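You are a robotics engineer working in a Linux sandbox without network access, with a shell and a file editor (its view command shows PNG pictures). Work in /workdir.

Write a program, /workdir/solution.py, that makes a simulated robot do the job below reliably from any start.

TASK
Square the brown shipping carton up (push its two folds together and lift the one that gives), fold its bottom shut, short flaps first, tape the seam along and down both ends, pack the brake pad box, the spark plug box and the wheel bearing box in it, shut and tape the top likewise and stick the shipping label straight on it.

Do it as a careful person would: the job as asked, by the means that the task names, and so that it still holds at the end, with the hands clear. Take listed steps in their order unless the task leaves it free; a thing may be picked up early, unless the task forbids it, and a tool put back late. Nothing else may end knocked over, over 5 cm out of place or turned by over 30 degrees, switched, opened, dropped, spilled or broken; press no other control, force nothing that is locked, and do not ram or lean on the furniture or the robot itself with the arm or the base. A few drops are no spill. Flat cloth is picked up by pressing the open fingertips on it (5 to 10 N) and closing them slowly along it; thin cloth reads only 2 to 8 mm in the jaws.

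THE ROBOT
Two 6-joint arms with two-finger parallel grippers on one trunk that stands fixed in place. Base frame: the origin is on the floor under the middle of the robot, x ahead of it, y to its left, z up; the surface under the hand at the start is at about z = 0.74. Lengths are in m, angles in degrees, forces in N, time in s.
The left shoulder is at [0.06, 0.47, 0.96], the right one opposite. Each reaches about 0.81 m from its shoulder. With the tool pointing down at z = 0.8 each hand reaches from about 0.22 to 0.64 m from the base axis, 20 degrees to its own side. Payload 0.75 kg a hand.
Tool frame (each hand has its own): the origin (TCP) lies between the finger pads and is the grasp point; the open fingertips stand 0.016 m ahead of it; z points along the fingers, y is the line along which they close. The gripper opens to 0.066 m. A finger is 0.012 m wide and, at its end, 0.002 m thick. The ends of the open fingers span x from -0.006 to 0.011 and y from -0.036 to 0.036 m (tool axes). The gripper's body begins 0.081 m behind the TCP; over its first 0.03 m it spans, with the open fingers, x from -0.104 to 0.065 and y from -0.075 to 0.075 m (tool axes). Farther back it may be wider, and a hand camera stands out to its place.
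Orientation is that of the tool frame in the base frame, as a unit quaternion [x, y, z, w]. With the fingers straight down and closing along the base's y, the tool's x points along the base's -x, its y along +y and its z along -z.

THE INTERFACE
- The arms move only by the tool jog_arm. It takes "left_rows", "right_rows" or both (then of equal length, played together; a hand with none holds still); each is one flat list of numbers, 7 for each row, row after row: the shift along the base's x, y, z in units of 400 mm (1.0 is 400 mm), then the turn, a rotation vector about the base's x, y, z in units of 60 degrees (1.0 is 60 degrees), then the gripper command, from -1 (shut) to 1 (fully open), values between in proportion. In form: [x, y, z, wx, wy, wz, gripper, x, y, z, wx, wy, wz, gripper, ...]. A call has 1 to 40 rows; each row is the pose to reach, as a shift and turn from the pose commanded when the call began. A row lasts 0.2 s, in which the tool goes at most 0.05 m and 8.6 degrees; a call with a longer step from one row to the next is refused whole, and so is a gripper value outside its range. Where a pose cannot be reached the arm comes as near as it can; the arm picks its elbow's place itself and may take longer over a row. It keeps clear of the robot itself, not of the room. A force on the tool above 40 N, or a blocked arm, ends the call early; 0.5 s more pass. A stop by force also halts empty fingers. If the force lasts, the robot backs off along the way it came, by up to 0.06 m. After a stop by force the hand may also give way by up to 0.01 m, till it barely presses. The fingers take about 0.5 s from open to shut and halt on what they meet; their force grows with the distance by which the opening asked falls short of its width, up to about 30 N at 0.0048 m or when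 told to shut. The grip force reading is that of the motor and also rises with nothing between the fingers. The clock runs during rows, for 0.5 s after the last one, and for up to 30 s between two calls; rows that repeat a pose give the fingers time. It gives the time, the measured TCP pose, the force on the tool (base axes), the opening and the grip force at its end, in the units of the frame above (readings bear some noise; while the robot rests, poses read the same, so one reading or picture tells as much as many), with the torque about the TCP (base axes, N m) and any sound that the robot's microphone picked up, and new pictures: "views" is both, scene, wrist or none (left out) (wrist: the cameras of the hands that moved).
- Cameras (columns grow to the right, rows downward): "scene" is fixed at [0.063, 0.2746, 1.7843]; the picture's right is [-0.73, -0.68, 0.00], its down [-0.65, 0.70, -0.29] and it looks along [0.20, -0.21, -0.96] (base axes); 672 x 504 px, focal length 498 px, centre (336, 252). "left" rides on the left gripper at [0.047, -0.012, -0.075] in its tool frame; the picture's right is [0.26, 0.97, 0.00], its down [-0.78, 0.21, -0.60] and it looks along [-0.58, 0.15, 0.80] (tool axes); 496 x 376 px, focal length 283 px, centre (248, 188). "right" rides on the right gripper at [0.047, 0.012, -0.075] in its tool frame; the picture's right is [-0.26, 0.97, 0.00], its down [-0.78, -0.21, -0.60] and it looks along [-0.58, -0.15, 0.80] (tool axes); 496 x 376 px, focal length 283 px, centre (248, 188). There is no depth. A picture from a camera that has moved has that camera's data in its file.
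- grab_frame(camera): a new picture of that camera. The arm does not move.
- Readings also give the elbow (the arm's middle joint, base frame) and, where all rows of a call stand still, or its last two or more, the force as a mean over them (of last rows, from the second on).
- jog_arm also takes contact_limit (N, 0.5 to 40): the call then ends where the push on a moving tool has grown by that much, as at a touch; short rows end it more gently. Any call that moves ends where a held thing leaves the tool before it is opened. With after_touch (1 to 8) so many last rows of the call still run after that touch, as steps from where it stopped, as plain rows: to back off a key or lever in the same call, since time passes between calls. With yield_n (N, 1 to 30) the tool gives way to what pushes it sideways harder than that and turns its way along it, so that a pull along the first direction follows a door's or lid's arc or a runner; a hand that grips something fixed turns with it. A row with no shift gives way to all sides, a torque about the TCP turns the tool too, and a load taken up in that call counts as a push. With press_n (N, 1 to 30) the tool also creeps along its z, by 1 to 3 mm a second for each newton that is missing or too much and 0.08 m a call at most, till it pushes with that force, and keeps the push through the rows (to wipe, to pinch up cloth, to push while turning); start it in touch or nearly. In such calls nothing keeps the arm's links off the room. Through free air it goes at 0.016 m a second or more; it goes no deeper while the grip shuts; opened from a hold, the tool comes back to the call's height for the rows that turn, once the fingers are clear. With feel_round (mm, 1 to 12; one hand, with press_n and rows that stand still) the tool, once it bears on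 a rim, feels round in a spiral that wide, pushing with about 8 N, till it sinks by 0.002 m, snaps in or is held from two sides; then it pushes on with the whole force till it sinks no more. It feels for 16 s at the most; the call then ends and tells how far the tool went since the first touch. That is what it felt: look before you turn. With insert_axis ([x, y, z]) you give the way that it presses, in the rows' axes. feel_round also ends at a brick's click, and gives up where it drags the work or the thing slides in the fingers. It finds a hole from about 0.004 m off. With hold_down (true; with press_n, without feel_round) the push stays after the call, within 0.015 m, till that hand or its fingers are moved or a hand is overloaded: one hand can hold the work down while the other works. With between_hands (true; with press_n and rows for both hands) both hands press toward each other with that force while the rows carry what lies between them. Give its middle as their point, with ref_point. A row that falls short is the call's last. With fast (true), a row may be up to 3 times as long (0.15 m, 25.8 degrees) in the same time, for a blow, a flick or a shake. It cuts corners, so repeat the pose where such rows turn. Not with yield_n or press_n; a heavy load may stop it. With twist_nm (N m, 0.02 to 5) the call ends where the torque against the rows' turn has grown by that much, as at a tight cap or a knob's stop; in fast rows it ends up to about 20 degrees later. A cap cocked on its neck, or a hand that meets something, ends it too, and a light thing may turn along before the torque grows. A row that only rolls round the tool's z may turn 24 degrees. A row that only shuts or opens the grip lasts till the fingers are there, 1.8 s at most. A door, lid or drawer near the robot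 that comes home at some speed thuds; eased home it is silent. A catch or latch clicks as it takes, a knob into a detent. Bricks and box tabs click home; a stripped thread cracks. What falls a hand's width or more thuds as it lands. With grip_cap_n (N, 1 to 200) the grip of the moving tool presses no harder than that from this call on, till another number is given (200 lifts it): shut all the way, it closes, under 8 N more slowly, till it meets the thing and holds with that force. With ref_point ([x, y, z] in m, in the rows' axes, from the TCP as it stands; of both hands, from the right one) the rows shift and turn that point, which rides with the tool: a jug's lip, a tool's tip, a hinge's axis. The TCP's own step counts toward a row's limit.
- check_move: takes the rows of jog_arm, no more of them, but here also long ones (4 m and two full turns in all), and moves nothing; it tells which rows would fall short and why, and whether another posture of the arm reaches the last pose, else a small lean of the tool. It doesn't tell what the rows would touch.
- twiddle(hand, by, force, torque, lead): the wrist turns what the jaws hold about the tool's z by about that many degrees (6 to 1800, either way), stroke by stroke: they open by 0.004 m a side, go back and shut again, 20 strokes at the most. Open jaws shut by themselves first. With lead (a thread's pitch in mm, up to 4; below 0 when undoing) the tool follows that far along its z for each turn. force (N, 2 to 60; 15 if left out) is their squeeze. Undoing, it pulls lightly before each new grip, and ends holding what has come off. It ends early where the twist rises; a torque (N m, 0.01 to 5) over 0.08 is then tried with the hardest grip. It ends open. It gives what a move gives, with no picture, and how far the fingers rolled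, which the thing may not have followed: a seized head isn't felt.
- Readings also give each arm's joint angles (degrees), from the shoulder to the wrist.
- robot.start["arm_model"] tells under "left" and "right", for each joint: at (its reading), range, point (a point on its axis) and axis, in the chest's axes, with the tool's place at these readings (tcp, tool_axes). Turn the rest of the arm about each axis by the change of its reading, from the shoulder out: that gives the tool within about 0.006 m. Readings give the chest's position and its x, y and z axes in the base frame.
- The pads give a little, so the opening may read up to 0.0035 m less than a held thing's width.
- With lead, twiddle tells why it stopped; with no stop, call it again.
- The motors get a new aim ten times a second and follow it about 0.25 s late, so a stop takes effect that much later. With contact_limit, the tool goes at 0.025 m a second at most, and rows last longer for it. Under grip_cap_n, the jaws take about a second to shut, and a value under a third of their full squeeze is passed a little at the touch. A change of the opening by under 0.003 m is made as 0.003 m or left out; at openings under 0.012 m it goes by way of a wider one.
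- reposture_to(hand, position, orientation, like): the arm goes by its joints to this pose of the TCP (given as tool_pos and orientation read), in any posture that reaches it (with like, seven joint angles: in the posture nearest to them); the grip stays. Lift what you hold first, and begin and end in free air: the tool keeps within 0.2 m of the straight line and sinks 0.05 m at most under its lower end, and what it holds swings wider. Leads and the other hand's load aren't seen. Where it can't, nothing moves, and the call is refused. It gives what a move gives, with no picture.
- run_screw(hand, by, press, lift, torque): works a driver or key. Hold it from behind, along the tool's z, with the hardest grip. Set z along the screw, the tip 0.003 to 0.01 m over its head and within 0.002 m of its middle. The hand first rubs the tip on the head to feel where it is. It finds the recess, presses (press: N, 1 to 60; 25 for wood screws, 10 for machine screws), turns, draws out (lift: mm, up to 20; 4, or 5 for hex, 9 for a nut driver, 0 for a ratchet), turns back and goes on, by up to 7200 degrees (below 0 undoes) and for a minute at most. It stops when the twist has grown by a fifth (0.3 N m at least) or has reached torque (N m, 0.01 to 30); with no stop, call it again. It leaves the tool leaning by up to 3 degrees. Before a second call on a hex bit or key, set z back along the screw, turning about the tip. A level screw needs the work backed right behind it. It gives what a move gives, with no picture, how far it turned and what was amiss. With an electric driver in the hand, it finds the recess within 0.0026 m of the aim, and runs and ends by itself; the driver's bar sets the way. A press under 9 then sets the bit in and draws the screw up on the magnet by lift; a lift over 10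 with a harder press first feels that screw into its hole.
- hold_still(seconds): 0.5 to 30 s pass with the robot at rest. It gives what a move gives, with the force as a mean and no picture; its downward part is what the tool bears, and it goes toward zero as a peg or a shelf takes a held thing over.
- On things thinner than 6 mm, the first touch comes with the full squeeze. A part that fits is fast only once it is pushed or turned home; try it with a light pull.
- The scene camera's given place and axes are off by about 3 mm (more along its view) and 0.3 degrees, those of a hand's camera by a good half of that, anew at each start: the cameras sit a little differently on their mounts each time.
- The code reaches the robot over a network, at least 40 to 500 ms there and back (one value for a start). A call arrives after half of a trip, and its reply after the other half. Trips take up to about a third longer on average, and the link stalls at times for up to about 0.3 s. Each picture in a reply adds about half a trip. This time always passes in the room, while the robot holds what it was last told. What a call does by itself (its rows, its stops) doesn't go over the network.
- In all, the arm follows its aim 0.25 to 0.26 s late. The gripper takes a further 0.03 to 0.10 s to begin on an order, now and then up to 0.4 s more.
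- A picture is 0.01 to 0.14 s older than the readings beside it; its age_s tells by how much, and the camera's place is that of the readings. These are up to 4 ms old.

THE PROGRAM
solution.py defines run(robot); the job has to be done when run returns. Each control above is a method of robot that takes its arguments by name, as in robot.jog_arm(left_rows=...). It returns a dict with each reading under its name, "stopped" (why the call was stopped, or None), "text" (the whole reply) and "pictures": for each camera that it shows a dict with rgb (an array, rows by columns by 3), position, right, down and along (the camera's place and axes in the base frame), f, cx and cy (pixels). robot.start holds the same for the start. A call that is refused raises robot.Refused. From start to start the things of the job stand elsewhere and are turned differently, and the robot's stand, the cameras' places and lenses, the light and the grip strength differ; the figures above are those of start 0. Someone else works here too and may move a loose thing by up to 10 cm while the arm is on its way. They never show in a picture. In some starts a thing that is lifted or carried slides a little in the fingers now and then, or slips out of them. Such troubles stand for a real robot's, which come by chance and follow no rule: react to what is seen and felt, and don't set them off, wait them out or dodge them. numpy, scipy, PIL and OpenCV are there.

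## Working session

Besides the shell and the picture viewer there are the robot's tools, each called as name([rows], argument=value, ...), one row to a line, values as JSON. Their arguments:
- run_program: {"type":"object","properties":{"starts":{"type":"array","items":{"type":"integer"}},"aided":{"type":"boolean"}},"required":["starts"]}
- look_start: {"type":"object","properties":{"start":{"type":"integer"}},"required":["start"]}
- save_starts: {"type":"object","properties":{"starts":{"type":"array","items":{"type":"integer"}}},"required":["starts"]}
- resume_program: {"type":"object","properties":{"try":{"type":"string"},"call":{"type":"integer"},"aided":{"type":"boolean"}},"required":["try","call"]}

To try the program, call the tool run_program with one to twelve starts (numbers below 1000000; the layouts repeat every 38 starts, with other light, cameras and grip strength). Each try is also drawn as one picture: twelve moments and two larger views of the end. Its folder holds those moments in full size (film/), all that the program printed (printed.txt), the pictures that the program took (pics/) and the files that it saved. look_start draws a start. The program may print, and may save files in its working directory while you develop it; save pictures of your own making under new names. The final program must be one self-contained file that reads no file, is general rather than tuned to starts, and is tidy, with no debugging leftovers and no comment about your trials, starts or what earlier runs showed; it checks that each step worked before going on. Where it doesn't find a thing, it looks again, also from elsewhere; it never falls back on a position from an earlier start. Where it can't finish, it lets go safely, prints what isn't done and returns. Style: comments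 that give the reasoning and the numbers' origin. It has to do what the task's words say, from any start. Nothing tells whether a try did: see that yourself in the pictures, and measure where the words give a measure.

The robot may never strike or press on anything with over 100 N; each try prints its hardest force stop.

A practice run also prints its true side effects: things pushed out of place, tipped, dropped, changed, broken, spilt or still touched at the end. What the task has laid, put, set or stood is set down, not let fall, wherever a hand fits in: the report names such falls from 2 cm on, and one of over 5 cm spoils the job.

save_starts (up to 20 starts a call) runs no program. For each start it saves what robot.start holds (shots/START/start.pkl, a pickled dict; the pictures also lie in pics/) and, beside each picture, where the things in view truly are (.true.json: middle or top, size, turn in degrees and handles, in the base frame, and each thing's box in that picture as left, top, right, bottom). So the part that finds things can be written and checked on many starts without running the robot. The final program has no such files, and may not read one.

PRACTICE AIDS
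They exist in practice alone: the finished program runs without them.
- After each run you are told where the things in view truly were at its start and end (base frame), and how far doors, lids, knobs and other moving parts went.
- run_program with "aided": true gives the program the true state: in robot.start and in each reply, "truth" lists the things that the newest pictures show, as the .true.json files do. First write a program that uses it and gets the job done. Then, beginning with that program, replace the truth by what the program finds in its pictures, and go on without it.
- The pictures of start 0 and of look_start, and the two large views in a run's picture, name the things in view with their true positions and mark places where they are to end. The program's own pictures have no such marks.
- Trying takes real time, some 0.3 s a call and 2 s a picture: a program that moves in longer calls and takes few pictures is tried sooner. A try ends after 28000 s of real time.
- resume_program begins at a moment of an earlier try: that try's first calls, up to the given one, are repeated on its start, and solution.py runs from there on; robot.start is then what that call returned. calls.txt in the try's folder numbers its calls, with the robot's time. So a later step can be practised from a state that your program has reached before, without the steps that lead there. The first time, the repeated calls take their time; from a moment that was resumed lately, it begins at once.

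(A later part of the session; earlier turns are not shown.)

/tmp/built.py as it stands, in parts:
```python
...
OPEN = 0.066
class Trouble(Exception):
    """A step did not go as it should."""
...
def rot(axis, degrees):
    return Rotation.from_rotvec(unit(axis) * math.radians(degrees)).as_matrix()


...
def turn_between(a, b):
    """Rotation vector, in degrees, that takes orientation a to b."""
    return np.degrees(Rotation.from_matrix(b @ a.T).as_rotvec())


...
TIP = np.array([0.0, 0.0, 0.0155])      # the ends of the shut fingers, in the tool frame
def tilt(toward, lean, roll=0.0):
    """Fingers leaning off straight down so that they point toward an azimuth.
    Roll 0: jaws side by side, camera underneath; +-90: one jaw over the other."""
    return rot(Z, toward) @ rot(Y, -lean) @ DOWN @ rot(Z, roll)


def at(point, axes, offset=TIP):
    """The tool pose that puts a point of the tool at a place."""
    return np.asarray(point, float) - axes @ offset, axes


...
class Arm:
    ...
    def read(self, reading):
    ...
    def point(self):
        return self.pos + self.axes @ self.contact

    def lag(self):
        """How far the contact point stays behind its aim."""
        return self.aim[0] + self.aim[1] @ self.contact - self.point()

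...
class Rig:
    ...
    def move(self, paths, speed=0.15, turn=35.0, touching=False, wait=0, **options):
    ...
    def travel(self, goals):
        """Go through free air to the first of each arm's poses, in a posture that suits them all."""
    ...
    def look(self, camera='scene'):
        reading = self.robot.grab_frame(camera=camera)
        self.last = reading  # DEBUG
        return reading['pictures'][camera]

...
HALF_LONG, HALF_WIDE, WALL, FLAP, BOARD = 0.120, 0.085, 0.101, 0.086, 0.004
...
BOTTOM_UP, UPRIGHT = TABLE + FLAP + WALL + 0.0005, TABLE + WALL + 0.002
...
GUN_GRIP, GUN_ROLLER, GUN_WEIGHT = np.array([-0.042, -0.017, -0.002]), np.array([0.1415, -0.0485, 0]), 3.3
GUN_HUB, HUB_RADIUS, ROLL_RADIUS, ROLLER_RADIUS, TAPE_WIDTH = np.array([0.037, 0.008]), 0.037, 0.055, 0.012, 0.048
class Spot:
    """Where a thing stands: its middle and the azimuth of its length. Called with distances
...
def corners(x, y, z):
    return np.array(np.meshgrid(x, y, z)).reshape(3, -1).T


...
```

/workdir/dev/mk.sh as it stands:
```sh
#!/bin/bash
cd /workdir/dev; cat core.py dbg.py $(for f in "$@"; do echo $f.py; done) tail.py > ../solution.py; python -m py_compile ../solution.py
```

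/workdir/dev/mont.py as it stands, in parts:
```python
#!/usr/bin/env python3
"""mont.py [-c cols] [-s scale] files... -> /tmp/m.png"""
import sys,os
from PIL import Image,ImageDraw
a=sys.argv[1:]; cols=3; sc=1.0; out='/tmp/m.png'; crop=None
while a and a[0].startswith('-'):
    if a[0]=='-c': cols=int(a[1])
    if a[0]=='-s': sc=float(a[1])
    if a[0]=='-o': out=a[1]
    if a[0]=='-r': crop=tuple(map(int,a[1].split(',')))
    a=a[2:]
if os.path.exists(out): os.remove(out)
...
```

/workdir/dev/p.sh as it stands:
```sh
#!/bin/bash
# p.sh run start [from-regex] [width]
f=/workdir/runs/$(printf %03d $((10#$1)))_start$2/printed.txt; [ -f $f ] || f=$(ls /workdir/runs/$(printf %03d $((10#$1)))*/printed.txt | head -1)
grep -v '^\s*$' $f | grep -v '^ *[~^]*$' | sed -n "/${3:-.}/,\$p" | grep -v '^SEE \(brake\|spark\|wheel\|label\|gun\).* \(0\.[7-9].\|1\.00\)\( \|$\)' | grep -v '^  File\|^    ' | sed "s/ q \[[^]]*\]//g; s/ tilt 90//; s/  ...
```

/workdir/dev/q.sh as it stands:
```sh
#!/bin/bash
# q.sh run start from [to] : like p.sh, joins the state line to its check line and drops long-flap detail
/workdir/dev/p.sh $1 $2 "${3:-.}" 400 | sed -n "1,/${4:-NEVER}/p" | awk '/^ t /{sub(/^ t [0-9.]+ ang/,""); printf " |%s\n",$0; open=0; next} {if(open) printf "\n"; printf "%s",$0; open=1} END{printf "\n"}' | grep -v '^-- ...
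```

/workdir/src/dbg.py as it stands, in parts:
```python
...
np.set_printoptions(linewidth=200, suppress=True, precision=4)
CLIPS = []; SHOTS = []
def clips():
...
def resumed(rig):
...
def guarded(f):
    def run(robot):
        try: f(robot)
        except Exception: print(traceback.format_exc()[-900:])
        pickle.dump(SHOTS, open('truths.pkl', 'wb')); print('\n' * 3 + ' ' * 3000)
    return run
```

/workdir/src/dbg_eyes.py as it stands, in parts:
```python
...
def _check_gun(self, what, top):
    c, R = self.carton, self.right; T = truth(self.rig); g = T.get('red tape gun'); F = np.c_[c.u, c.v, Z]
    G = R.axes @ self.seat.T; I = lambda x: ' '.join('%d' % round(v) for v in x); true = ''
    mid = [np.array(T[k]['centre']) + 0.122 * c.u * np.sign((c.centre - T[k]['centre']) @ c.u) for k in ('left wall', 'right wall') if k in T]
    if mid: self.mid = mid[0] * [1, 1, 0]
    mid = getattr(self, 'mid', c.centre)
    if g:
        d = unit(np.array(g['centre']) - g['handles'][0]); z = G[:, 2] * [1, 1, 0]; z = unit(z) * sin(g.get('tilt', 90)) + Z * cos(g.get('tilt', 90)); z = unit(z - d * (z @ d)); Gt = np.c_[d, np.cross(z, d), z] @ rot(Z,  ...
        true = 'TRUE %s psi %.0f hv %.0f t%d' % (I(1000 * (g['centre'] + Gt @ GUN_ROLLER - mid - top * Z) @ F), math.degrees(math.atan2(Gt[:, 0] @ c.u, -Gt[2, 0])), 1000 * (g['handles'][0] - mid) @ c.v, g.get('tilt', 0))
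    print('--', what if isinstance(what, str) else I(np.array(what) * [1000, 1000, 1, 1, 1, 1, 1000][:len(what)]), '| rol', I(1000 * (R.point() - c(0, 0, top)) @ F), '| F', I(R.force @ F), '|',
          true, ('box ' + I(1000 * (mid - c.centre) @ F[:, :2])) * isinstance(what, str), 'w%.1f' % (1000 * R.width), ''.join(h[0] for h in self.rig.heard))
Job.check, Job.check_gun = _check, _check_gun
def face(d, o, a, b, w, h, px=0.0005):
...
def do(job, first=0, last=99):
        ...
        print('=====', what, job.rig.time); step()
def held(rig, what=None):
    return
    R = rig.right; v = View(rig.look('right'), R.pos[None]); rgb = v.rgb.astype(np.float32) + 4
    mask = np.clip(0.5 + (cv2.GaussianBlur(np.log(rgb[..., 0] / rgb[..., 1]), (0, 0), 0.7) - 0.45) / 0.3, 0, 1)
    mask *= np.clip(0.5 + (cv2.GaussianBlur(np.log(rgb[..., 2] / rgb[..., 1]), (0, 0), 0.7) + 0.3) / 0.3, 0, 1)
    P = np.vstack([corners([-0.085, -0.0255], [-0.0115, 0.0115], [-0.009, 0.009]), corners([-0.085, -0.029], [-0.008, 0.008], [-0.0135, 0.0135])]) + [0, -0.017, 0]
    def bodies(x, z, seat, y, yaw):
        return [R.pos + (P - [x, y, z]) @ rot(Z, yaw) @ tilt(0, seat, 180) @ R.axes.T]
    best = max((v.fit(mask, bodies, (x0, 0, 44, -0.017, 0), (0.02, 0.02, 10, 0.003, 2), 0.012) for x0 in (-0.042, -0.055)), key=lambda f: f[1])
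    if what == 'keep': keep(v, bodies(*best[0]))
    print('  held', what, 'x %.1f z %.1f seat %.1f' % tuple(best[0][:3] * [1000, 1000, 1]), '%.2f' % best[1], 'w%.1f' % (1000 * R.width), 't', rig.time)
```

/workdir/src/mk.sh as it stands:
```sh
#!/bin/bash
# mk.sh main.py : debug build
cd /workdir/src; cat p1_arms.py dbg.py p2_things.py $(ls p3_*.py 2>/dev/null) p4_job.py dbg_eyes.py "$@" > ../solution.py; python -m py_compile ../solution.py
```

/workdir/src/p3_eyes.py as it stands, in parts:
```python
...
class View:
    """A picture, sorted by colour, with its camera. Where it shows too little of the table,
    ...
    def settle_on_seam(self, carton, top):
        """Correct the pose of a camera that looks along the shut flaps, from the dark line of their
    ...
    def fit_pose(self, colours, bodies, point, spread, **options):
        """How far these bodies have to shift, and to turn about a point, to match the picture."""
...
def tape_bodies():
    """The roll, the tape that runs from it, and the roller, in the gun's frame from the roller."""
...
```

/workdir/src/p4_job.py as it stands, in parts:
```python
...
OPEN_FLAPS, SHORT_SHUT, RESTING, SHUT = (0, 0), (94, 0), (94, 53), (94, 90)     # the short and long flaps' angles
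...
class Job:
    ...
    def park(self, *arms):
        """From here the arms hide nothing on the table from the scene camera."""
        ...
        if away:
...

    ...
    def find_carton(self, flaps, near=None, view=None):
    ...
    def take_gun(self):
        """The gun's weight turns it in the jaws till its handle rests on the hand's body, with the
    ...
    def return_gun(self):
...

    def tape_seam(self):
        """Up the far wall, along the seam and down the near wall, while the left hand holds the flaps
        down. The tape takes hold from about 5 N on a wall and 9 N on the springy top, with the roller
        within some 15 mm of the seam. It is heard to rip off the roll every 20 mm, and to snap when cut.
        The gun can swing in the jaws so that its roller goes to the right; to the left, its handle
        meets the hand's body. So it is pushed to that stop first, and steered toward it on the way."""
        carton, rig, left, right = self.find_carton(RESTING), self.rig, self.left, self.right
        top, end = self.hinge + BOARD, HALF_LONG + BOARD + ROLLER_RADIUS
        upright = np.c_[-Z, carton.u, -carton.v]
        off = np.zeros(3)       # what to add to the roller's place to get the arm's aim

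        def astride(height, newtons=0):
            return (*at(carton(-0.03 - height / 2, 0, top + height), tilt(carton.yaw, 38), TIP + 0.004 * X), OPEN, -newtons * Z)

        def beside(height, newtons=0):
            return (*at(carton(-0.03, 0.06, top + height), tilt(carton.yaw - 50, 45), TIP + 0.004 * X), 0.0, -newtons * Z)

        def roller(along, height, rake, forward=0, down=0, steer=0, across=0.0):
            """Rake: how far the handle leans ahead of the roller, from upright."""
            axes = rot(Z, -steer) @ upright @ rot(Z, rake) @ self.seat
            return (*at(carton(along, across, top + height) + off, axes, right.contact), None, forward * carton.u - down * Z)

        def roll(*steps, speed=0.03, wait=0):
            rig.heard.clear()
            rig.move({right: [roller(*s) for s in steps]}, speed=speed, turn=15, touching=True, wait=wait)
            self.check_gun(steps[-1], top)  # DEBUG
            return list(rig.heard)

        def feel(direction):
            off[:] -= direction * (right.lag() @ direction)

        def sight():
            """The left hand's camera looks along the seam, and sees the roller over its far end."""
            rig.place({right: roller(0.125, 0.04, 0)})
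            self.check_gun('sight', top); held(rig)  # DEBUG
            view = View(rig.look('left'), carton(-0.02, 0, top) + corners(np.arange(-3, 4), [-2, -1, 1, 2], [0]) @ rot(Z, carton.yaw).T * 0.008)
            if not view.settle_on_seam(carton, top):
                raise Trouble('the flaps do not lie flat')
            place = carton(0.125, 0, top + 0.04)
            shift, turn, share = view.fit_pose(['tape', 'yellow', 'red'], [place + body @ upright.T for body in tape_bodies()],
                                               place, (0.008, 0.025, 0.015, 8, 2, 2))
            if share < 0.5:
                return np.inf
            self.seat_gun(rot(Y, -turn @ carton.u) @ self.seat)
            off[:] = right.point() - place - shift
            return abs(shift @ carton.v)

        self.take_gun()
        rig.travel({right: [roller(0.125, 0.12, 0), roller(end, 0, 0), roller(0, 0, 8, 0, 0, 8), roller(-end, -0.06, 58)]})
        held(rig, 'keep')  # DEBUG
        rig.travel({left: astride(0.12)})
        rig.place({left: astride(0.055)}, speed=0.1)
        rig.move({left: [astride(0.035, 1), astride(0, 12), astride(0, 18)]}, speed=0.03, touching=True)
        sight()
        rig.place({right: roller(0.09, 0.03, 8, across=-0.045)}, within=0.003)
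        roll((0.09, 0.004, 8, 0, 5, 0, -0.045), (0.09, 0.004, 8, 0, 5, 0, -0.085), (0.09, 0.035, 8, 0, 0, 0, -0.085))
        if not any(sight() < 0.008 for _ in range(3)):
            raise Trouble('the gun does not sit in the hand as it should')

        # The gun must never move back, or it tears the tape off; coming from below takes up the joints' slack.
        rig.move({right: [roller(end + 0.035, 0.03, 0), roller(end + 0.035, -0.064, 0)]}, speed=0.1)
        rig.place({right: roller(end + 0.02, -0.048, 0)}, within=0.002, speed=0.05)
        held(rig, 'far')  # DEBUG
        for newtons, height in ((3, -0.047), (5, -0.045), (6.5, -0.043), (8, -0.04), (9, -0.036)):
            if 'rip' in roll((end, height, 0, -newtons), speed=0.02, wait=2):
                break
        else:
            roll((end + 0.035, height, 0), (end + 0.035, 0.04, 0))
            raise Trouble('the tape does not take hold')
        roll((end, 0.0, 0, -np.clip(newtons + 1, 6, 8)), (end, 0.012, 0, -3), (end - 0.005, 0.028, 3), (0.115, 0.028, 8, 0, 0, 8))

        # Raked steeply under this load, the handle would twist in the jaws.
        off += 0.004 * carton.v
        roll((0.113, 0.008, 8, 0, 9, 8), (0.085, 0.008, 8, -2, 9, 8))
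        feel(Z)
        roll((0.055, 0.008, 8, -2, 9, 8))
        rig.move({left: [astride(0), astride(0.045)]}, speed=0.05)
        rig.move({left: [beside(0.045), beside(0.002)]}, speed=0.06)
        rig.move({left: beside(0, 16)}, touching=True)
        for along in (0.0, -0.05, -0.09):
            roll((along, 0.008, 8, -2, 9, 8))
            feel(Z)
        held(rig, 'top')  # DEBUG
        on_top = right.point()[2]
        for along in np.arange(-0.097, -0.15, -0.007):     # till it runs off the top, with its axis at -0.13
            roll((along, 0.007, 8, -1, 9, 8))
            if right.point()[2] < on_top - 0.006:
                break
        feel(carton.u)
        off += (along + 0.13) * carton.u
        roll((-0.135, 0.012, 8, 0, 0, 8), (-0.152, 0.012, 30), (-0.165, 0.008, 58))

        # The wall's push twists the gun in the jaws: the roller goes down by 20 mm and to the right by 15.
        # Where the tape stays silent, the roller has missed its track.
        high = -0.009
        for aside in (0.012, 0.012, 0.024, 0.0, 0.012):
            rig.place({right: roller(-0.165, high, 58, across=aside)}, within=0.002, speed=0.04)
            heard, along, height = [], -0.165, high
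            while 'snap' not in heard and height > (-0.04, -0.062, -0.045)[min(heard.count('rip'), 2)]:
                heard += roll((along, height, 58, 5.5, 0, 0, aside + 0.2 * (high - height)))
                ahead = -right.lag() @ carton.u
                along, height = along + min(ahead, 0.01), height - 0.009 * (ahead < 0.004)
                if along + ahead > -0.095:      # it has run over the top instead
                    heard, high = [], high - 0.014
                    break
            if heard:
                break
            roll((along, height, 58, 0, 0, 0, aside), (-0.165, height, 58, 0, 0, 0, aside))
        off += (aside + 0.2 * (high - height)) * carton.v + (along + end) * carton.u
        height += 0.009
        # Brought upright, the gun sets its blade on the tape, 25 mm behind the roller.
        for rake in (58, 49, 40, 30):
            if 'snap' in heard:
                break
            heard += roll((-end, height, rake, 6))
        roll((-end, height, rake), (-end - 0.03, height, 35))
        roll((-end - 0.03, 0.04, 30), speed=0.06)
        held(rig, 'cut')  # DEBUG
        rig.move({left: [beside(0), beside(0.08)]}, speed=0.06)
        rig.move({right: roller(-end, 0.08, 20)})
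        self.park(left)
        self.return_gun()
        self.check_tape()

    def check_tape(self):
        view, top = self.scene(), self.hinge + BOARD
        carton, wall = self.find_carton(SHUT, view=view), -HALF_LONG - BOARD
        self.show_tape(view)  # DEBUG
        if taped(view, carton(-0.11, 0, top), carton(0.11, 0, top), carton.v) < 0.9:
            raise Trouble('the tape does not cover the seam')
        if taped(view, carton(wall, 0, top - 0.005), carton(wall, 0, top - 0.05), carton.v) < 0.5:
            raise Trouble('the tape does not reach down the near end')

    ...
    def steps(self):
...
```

View /tmp/m.png

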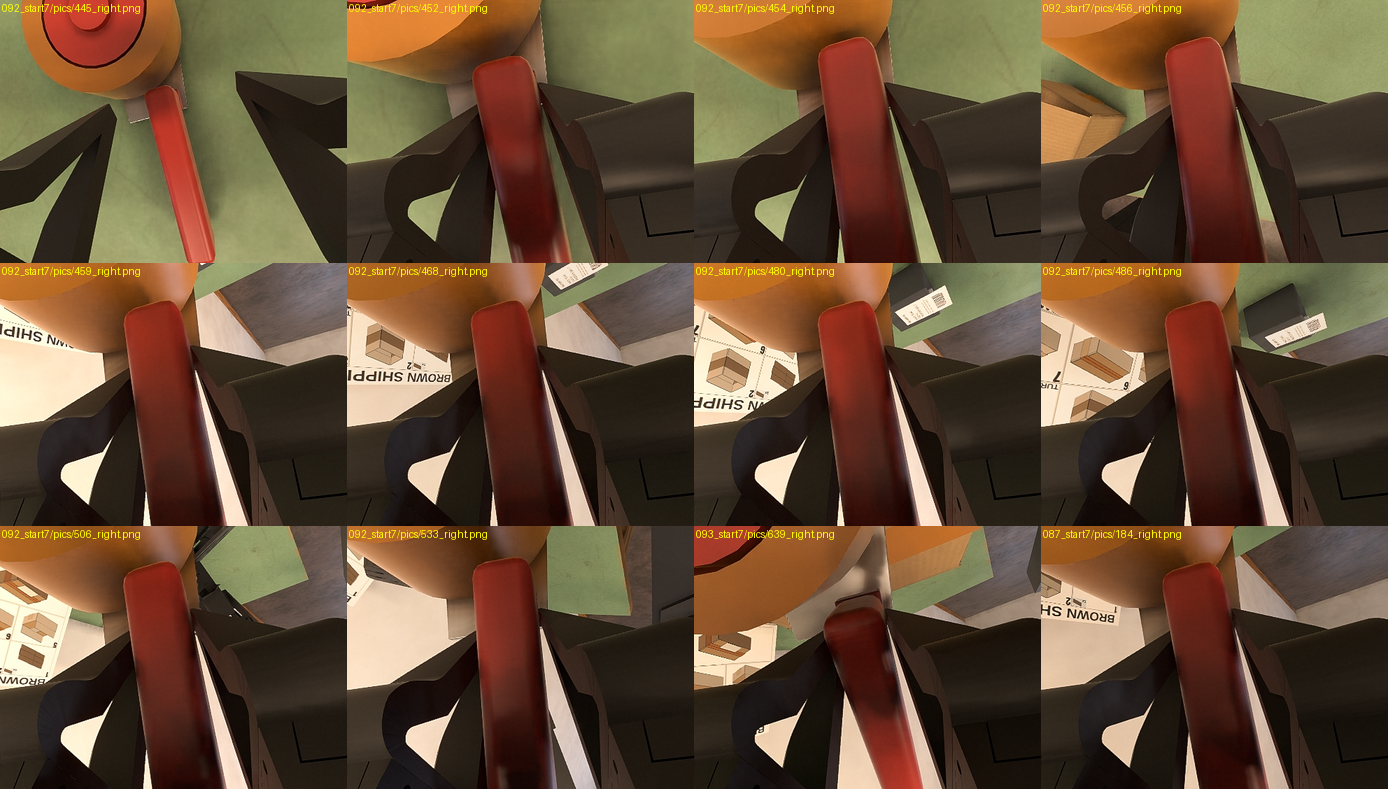

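```bash
cd /workdir
python - <<'E'
s=open('src/p4_job.py').read()
a=s.index("    def tape_seam(self):")
b=s.index("    def check_tape(self):")
new='''    def tape_seam(self):
        """Up the far wall, along the seam and down the near wall, while the left hand holds the flaps
        down. The tape takes hold from about 5 N on a wall and 9 N on the springy top, with the roller
        within some 15 mm of the seam. It is heard to rip off the roll every 26 mm, and to snap when cut."""
        carton, rig, left, right = self.find_carton(RESTING), self.rig, self.left, self.right
        top, end = self.hinge + BOARD, HALF_LONG + BOARD + ROLLER_RADIUS
        upright = np.c_[-Z, carton.u, -carton.v]
        off = np.zeros(3)       # what to add to the roller's place to get the arm's aim

        def astride(height, newtons=0):
            return (*at(carton(-0.03 - height / 2, 0, top + height), tilt(carton.yaw, 38), TIP + 0.004 * X), OPEN, -newtons * Z)

        def beside(height, newtons=0):
            return (*at(carton(-0.03, 0.06, top + height), tilt(carton.yaw - 50, 45), TIP + 0.004 * X), 0.0, -newtons * Z)

        def behind(height, newtons=0):
            return (*at(carton(-0.06, 0, top + height), rot(carton.u, -6) @ tilt(carton.yaw - 180, 24), TIP + 0.004 * X), OPEN, -newtons * Z)

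        def roller(along, height, rake, forward=0, down=0, across=0.0):
            """Rake: how far the handle leans ahead of the roller, from upright."""
            axes = upright @ rot(Z, rake) @ self.seat
            return (*at(carton(along, across, top + height) + off, axes, right.contact), None, forward * carton.u - down * Z)

        def roll(*steps, speed=0.03, wait=0):
            rig.heard.clear()
            rig.move({right: [roller(*s) for s in steps]}, speed=speed, turn=15, touching=True, wait=wait)
            self.check_gun(steps[-1], top)  # DEBUG
            return list(rig.heard)

        def feel(direction):
            off[:] -= direction * (right.lag() @ direction)

        def sight():
            """The left hand's camera looks along the seam, and sees the roller over its far end."""
            rig.place({right: roller(0.125, 0.04, 0)})
            self.check_gun('sight', top)  # DEBUG
            view = View(rig.look('left'), carton(-0.02, 0, top) + corners(np.arange(-3, 4), [-2, -1, 1, 2], [0]) @ rot(Z, carton.yaw).T * 0.008)
            if not view.settle_on_seam(carton, top):
                raise Trouble('the flaps do not lie flat')
            place = carton(0.125, 0, top + 0.04)
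            shift, turn, share = view.fit_pose(['tape', 'yellow', 'red'], [place + body @ upright.T for body in tape_bodies()],
                                               place, (0.008, 0.025, 0.015, 8, 2, 2))
            if share < 0.5:
                return np.inf
            pivot = self.seat.T @ rot(Y, turn @ carton.u) @ self.seat
            self.seat, right.contact = self.seat @ pivot.T, pivot @ right.contact
            off[:] = right.point() - place - shift
            return abs(shift @ carton.v)

        self.take_gun()
        rig.travel({right: [roller(0.125, 0.12, 0), roller(end, 0, 0), roller(0, 0, 9), roller(-end, -0.05, 63)]})
        rig.travel({left: astride(0.12)})
        rig.place({left: astride(0.055)}, speed=0.1)
        rig.move({left: [astride(0.035, 1), astride(0, 12), astride(0, 18)]}, speed=0.03, touching=True)
        sight()
        if not any(sight() < 0.008 for _ in range(3)):
            raise Trouble('the gun does not sit in the hand as it should')

        # The gun must never move back, or it tears the tape off; coming from below takes up the joints' slack.
        rig.move({right: [roller(end + 0.035, 0.03, 0), roller(end + 0.035, -0.064, 0)]}, speed=0.1)
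        rig.place({right: roller(end + 0.02, -0.048, 0)}, within=0.002, speed=0.05)
        for newtons, height in ((3, -0.047), (5, -0.045), (6.5, -0.043), (8, -0.04), (9, -0.036)):
            if 'rip' in roll((end, height, 0, -newtons), speed=0.02, wait=2):
                break
        else:
            roll((end + 0.035, height, 0), (end + 0.035, 0.04, 0))
            raise Trouble('the tape does not take hold')
        roll((end, 0.0, 0, -np.clip(newtons + 1, 6, 8)), (end, 0.012, 0, -3), (end - 0.005, 0.028, 3), (0.115, 0.028, 9))

        # At a rake of 9 degrees, the roller lies under the grip; at others, this load twists the handle in the jaws.
        off += 0.004 * carton.v
        roll((0.113, 0.008, 9, 0, 9), (0.085, 0.008, 9, -2, 9))
        feel(Z)
        roll((0.055, 0.008, 9, -2, 9))
        rig.move({left: [astride(0), astride(0.045)]}, speed=0.05)
        rig.move({left: [beside(0.045), beside(0.002)]}, speed=0.06)
        rig.move({left: beside(0, 16)}, touching=True)
        for along in (0.0, -0.05, -0.085):
            roll((along, 0.008, 9, -2, 9))
            feel(Z)
        on_top = right.point()[2]
        for along in np.arange(-0.095, -0.15, -0.007):     # till it runs off the top, with its axis at -0.13
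            roll((along, 0.007, 9, -1, 9))
            if right.point()[2] < on_top - 0.006:
                break
        feel(carton.u)
        off += (along + 0.13) * carton.u
        roll((-0.135, 0.014, 9), (-0.152, 0.014, 30), (-0.16, 0.014, 63))

        rig.move({left: [beside(0), beside(0.05)]}, speed=0.06)
        rig.travel({left: [behind(0.05), behind(0)]})
        rig.move({left: [behind(0.006), behind(0, 16)]}, speed=0.04, touching=True)
        for k in range(2):
            rig.place({right: roller(-0.16, 0.014, 63)}, within=0.002, speed=0.04)
            true = self.check_gun('back', top)  # DEBUG
            DATA.append((rig.look('left'), true, right.point(), carton.centre, carton.yaw, top))  # DEBUG
            off[:] = right.point() - carton(*true[:2], top + true[2])

        # The wall's push twists the gun in the jaws: the roller goes down by 20 mm and to the right by 15.
        # Where the tape stays silent, the roller has missed its track.
        loose = right.width
        for aside in (0.011, 0.024, -0.002):
            rig.place({right: roller(-0.155, -0.008, 63, across=aside)}, within=0.002, speed=0.04)
            heard, along, height = [], -0.165, -0.008
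            while 'snap' not in heard and along < -0.1 and height > (-0.035, -0.06, -0.042)[min(heard.count('rip'), 2)]:
                heard += roll((along, height, 63, 5.5, 0, aside - 0.2 * (height + 0.008)))
                twist, ahead = right.width - loose, -right.lag() @ carton.u
                along += np.clip(min(ahead, 7 * (0.0015 - twist)), -0.004, 0.008)
                height -= 0.009 * (ahead < 0.004 or twist > 0.001)
            if heard:
                break
            roll((along, height, 63, 0, 0, aside), (-0.155, height, 63, 0, 0, aside))
        off += (aside - 0.2 * (height + 0.008)) * carton.v + (along + end) * carton.u
        height += 0.009
        # Brought upright, the gun sets its blade on the tape, 25 mm behind the roller.
        for rake in (63, 54, 46, 38, 30):
            if 'snap' in heard:
                break
            heard += roll((-end, height, rake, 5))
        roll((-end, height, rake), (-end - 0.03, height, 35))
        roll((-end - 0.03, 0.04, 35), speed=0.06)
        rig.move({left: [behind(0), behind(0.08)]}, speed=0.06)
        self.park(left)
        rig.move({right: roller(-end, 0.08, 20)})
        self.return_gun()
        self.check_tape()

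'''
s=s[:a]+new+s[b:]
import re
s=re.sub(r"        held\(rig, '\w+'\)  # DEBUG\n","",s)
open('src/p4_job.py','w').write(s)
s=open('src/dbg_eyes.py').read()
s=s[:s.index("def held(rig")]
s=s.replace("true = 'TRUE %s psi","place = (g['centre'] + Gt @ GUN_ROLLER - mid - top * Z) @ F\n        true = 'TRUE %s psi")
s=s.replace("''.join(h[0] for h in self.rig.heard))\n","''.join(h[0] for h in self.rig.heard), 'o', I(turn_between(R.aim[1], R.axes) @ F))\n    return place if g else None\n")
open('src/dbg_eyes.py','w').write(s)
s=open('src/dbg.py').read()
s=s.replace("CLIPS = []; SHOTS = []","CLIPS = []; SHOTS = []; DATA = []").replace("pickle.dump(SHOTS, open('truths.pkl', 'wb'));","pickle.dump(SHOTS, open('truths.pkl', 'wb')); pickle.dump(DATA, open('data.pkl', 'wb'));")
open('src/dbg.py','w').write(s)
E
cat > /tmp/main.py <<'E'
@guarded
def run(robot):
    j = Job(robot); resumed(j.rig); j.carton = j.work = Spot((0.35, 0.005), -21); j.hinge = UPRIGHT
    do(j, 12, 14)
E
src/mk.sh /tmp/main.py
```

```text
(no output)
```

resume_program(try="091_start7", call=386, aided=true)

```text
start 7: the program ran to its end; ended at 1230 s after 140 calls; force stops 0; side effects: none; picture: runs/094_start7/film.png
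truly, at the start (base frame, m): brown shipping carton middle [0.458, 0.055, 0.742], turned -90.0 degrees; brake pad box middle [0.442, 0.303, 0.755], turned 40.0 degrees; brown shipping carton inside top [0.413, 0.055, 0.828], turned -90.0 degrees; spark plug box middle [0.332, 0.224, 0.752], turned 38.0 degrees; wheel bearing box middle [0.323, -0.34, 0.752], turned -84.0 degrees; shipping label middle [0.543, 0.305, 0.815], turned -90.0 degrees; brown shipping carton back bottom flap middle [0.364, -0.115, 0.752], turned to 0.0 degrees (shut 90.0, open 0.0); brown shipping carton back wall middle [0.458, -0.115, 0.752], turned to 178.0 degrees (shut 90.0, open 0.0); brown shipping carton front bottom flap middle [0.364, 0.055, 0.742], turned to 0.0 degrees (shut 90.0, open 0.0); brown shipping carton left bottom flap middle [0.368, 0.09, 0.749], turned to 0.0 degrees (shut 90.0, open 0.0); brown shipping carton left wall middle [0.458, 0.09, 0.749], turned to 2.0 degrees (shut 90.0, open 0.0); brown shipping carton back top flap middle [0.552, -0.115, 0.752], turned to 0.0 degrees (shut 90.0, open 0.0); label feeder middle [0.569, 0.305, 0.777], turned -90.0 degrees; brown shipping carton left top flap middle [0.548, 0.09, 0.749], turned to 0.0 degrees (shut 90.0, open 0.0); brown shipping carton front top flap middle [0.552, 0.055, 0.742], turned to 0.0 degrees (shut 90.0, open 0.0); red tape gun middle [0.482, -0.381, 0.769], turned 10.0 degrees
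truly, at the end (base frame, m): brown shipping carton middle [0.329, -0.078, 0.792], turned 156.0 degrees; shipping label middle [0.543, 0.305, 0.815], turned -90.0 degrees
truly, parts that move: brown shipping carton back bottom flap turns from 90 (shut) to 0 (open) degrees: 0 at the start, 0 to 90 on the way, 90 at the end; brown shipping carton back wall turns from 90 (shut) to 0 (open) degrees: 178 at the start, 92.2 to 178 on the way, 92.2 at the end; brown shipping carton front bottom flap turns from 90 (shut) to 0 (open) degrees: 0 at the start, 0 to 90 on the way, 90 at the end; brown shipping carton left bottom flap turns from 90 (shut) to 0 (open) degrees: 0 at the start, 0 to 91.6 on the way, 91.6 at the end; brown shipping carton left wall turns from 90 (shut) to 0 (open) degrees: 2 at the start, 2 to 87.8 on the way, 87.8 at the end; brown shipping carton back top flap turns from 90 (shut) to 0 (open) degrees: 0 at the start, 0 to 90.4 on the way, 90.4 at the end; brown shipping carton left top flap turns from 90 (shut) to 0 (open) degrees: 0 at the start, 0 to 91.5 on the way, 91.2 at the end; brown shipping carton front top flap turns from 90 (shut) to 0 (open) degrees: 0 at the start, 0 to 90 on the way, 89.8 at the end
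```

```bash
cd /workdir && W=170 dev/q.sh 094 7 | grep -v '^CLIP.*1[0-9][0-9] [0-9] '; dev/mont.py -c 3 -s 1 $(ls runs/094_start7/pics/*left.png | tail -3)
```

```text
===== tape the top 949.7
SEE carton (.3523,.0032,-23.5) .87 corner 91.1
close [1. 16. -7.] [.5 1.3 2.8] .69
-- sight | rol 126 2 42 | F 3 6 -4 | TRUE 133 -19 50 psi 1 hv -18 t90 box 9 4 w21.8 o 0 0 0
seam [-0. -0. -0.] [.4 -.4 2.9] [.49 .12]
close [-1. -21. 13.] [1.7 1.4 1.1] .8
-- sight | rol 117 22 21 | F 5 10 -3 | TRUE 124 1 28 psi 0 hv 10 t88 box 8 2 w21.8 o 0 0 0
seam [0. 0. -0.] [.4 -.4 2.7] [.49 .12]
close [-4. -0. -7.] [-1.1 -3.2 3.8] .75
-- 136 -47 0 -3 | rol 127 24 -62 | F 8 9 -4 | TRUE 141 0 -56 psi 2 hv 12 t88 w21.8 r o 0 0 0
-- 115 28 9 | rol 107 23 14 | F 5 10 -2 | TRUE 115 5 20 psi 9 hv 8 t89 w21.8 r o -1 1 0
-- 85 8 9 -2 9 | rol 76 31 5 | F 3 5 9 | TRUE 81 2 10 psi 9 hv 15 t88 w21.8 rr o 1 0 0
-- 55 8 9 -2 9 | rol 44 29 5 | F 4 6 7 | TRUE 48 0 10 psi 8 hv 14 t87 w21.8 r o 0 1 0
CLIP 4 l [-36 9 40] [0 8 5]
-- 0 8 9 -2 9 | rol -11 30 6 | F 4 6 7 | TRUE -8 -1 10 psi 8 hv 16 t86 w21.8 rr o 0 1 0
-- -50 8 9 -2 9 | rol -62 27 6 | F 2 5 6 | TRUE -61 -3 11 psi 8 hv 15 t86 w21.8 rr o 0 1 0
-- -85 8 9 -2 9 | rol -97 29 6 | F 3 -4 6 | TRUE -97 -4 11 psi 8 hv 17 t85 w21.9 r o 0 0 0
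-- -95 7 9 -1 9 | rol -100 29 7 | F 2 -4 6 | TRUE -101 -6 11 psi 8 hv 17 t84 w21.8 o 0 0 0
-- -102 7 9 -1 9 | rol -105 28 7 | F 2 -3 7 | TRUE -106 -8 11 psi 8 hv 17 t84 w21.9 o 0 0 0
-- -109 7 9 -1 9 | rol -112 29 7 | F 4 -5 5 | TRUE -113 -8 11 psi 8 hv 18 t84 w21.8 o 0 0 0
-- -116 7 9 -1 9 | rol -131 21 -7 | F 0 1 -2 | TRUE -134 -16 -3 psi 7 hv 17 t82 w21.9 o -2 1 0
-- -160 14 63 | rol -165 26 12 | F 9 -10 -4 | TRUE -161 -23 13 psi 62 hv 19 t83 w21.8 o 0 1 0
-- back | rol -161 29 13 | F 8 -11 -4 | TRUE -157 -21 14 psi 63 hv 23 t83 box 9 2 w21.8 o 0 0 0
-- back | rol -164 50 14 | F 3 -3 -4 | TRUE -161 3 15 psi 63 hv 43 t83 box 9 2 w21.8 o 0 0 0
-- -165 -8 63 6 0 0 | rol -140 63 -8 | F -7 8 -4 | TRUE -137 16 -8 psi 63 hv 60 t83 w21.9 o 0 -1 -3
-- -157 -8 63 6 0 0 | rol -139 59 -4 | F 5 -9 -4 | TRUE -138 11 -6 psi 62 hv 59 t83 w21.9 o 0 0 -2
-- -149 -8 63 6 0 0 | rol -137 57 -15 | F -14 13 -6 | TRUE -137 6 -19 psi 62 hv 57 t82 w22.1 o -1 -1 -1
-- -141 -8 63 6 0 0 | rol -128 57 -16 | F -13 13 -7 | TRUE -140 -7 -26 psi 58 hv 61 t83 w23 o -1 -1 -1
-- -139 -17 63 6 0 0 | rol -125 60 -20 | F 0 -4 -3 | TRUE -141 -11 -32 psi 57 hv 62 t84 w23 o 0 0 -2
-- -137 -26 63 6 0 0 | rol -124 60 -27 | F 0 -7 -2 | TRUE -140 -10 -38 psi 57 hv 65 t84 w23.1 o 0 -1 -1
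-- -155 -35 63 0 0 0 | rol -158 58 -33 | F 9 -11 -2 | TRUE -173 -14 -44 psi 57 hv 58 t84 w23.1 o 1 0 0
-- -165 -8 63 6 0 0 | rol -137 86 -11 | F 3 -3 -2 | TRUE -149 15 -23 psi 58 hv 79 t85 w23.1 o -1 -1 -2
-- -164 -17 63 6 0 0 | rol -131 88 -20 | F 5 -8 -2 | TRUE -143 17 -32 psi 58 hv 82 t85 w23.1 o -1 -1 -3
-- -162 -26 63 6 0 0 | rol -132 91 -27 | F -1 2 -2 | TRUE -145 20 -42 psi 57 hv 84 t85 w23.1 o 0 -1 -3
-- -155 -35 63 0 0 0 | rol -160 79 -34 | F -1 4 -3 | TRUE -171 10 -46 psi 56 hv 71 t85 w23 o 0 0 0
-- -165 -8 63 6 0 0 | rol -142 47 2 | F 9 -12 -4 | TRUE -157 -19 -11 psi 57 hv 50 t84 w23 o 0 0 -2
-- -163 -17 63 6 0 0 | rol -135 49 -10 | F 7 -10 -4 | TRUE -150 -17 -21 psi 57 hv 54 t84 w23 o 0 -1 -3
-- -161 -26 63 6 0 0 | rol -133 50 -18 | F 5 -6 -2 | TRUE -148 -14 -31 psi 57 hv 58 t84 w23 o 0 -1 -3
-- -155 -35 63 0 0 0 | rol -159 46 -36 | F -10 13 -7 | TRUE -166 -14 -46 psi 58 hv 41 t84 w22.6 o 0 0 0
-- -136 -26 63 5 | rol -130 53 -18 | F 9 -12 -4 | TRUE -141 -9 -28 psi 58 hv 55 t85 w22.6 o 1 0 -3
-- -136 -26 54 5 | rol -132 54 -23 | F -9 13 -6 | TRUE -144 -11 -32 psi 50 hv 54 t83 w22.6 o 0 -1 -2
-- -136 -26 46 5 | rol -131 54 -24 | F -7 13 -5 | TRUE -146 -10 -31 psi 42 hv 52 t82 w22.6 o 0 -1 -2
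-- -136 -26 38 5 | rol -131 53 -25 | F -6 11 -5 | TRUE -143 4 -31 psi 34 hv 46 t83 w22.4 o 0 -1 -3
-- -136 -26 30 5 | rol -132 53 -23 | F -5 10 -5 | TRUE -143 8 -28 psi 27 hv 46 t83 w22.4 o 0 -1 -2
-- -166 -26 35 | rol -190 53 -15 | F 7 -10 -5 | TRUE -190 21 -20 psi 33 hv 38 t86 w21.9 o 1 0 -1
-- -166 40 35 | rol -193 51 37 | F 2 -5 -8 | TRUE -193 22 33 psi 33 hv 37 t86 w21.9 o 0 0 0
SEE carton (.3559,.0007,-23.7) .87 corner 91.3
strip 1
strip .256
Traceback (most recent call last):
<run_path>.Trouble: the tape does not reach down the near end
(1488, 376)
```

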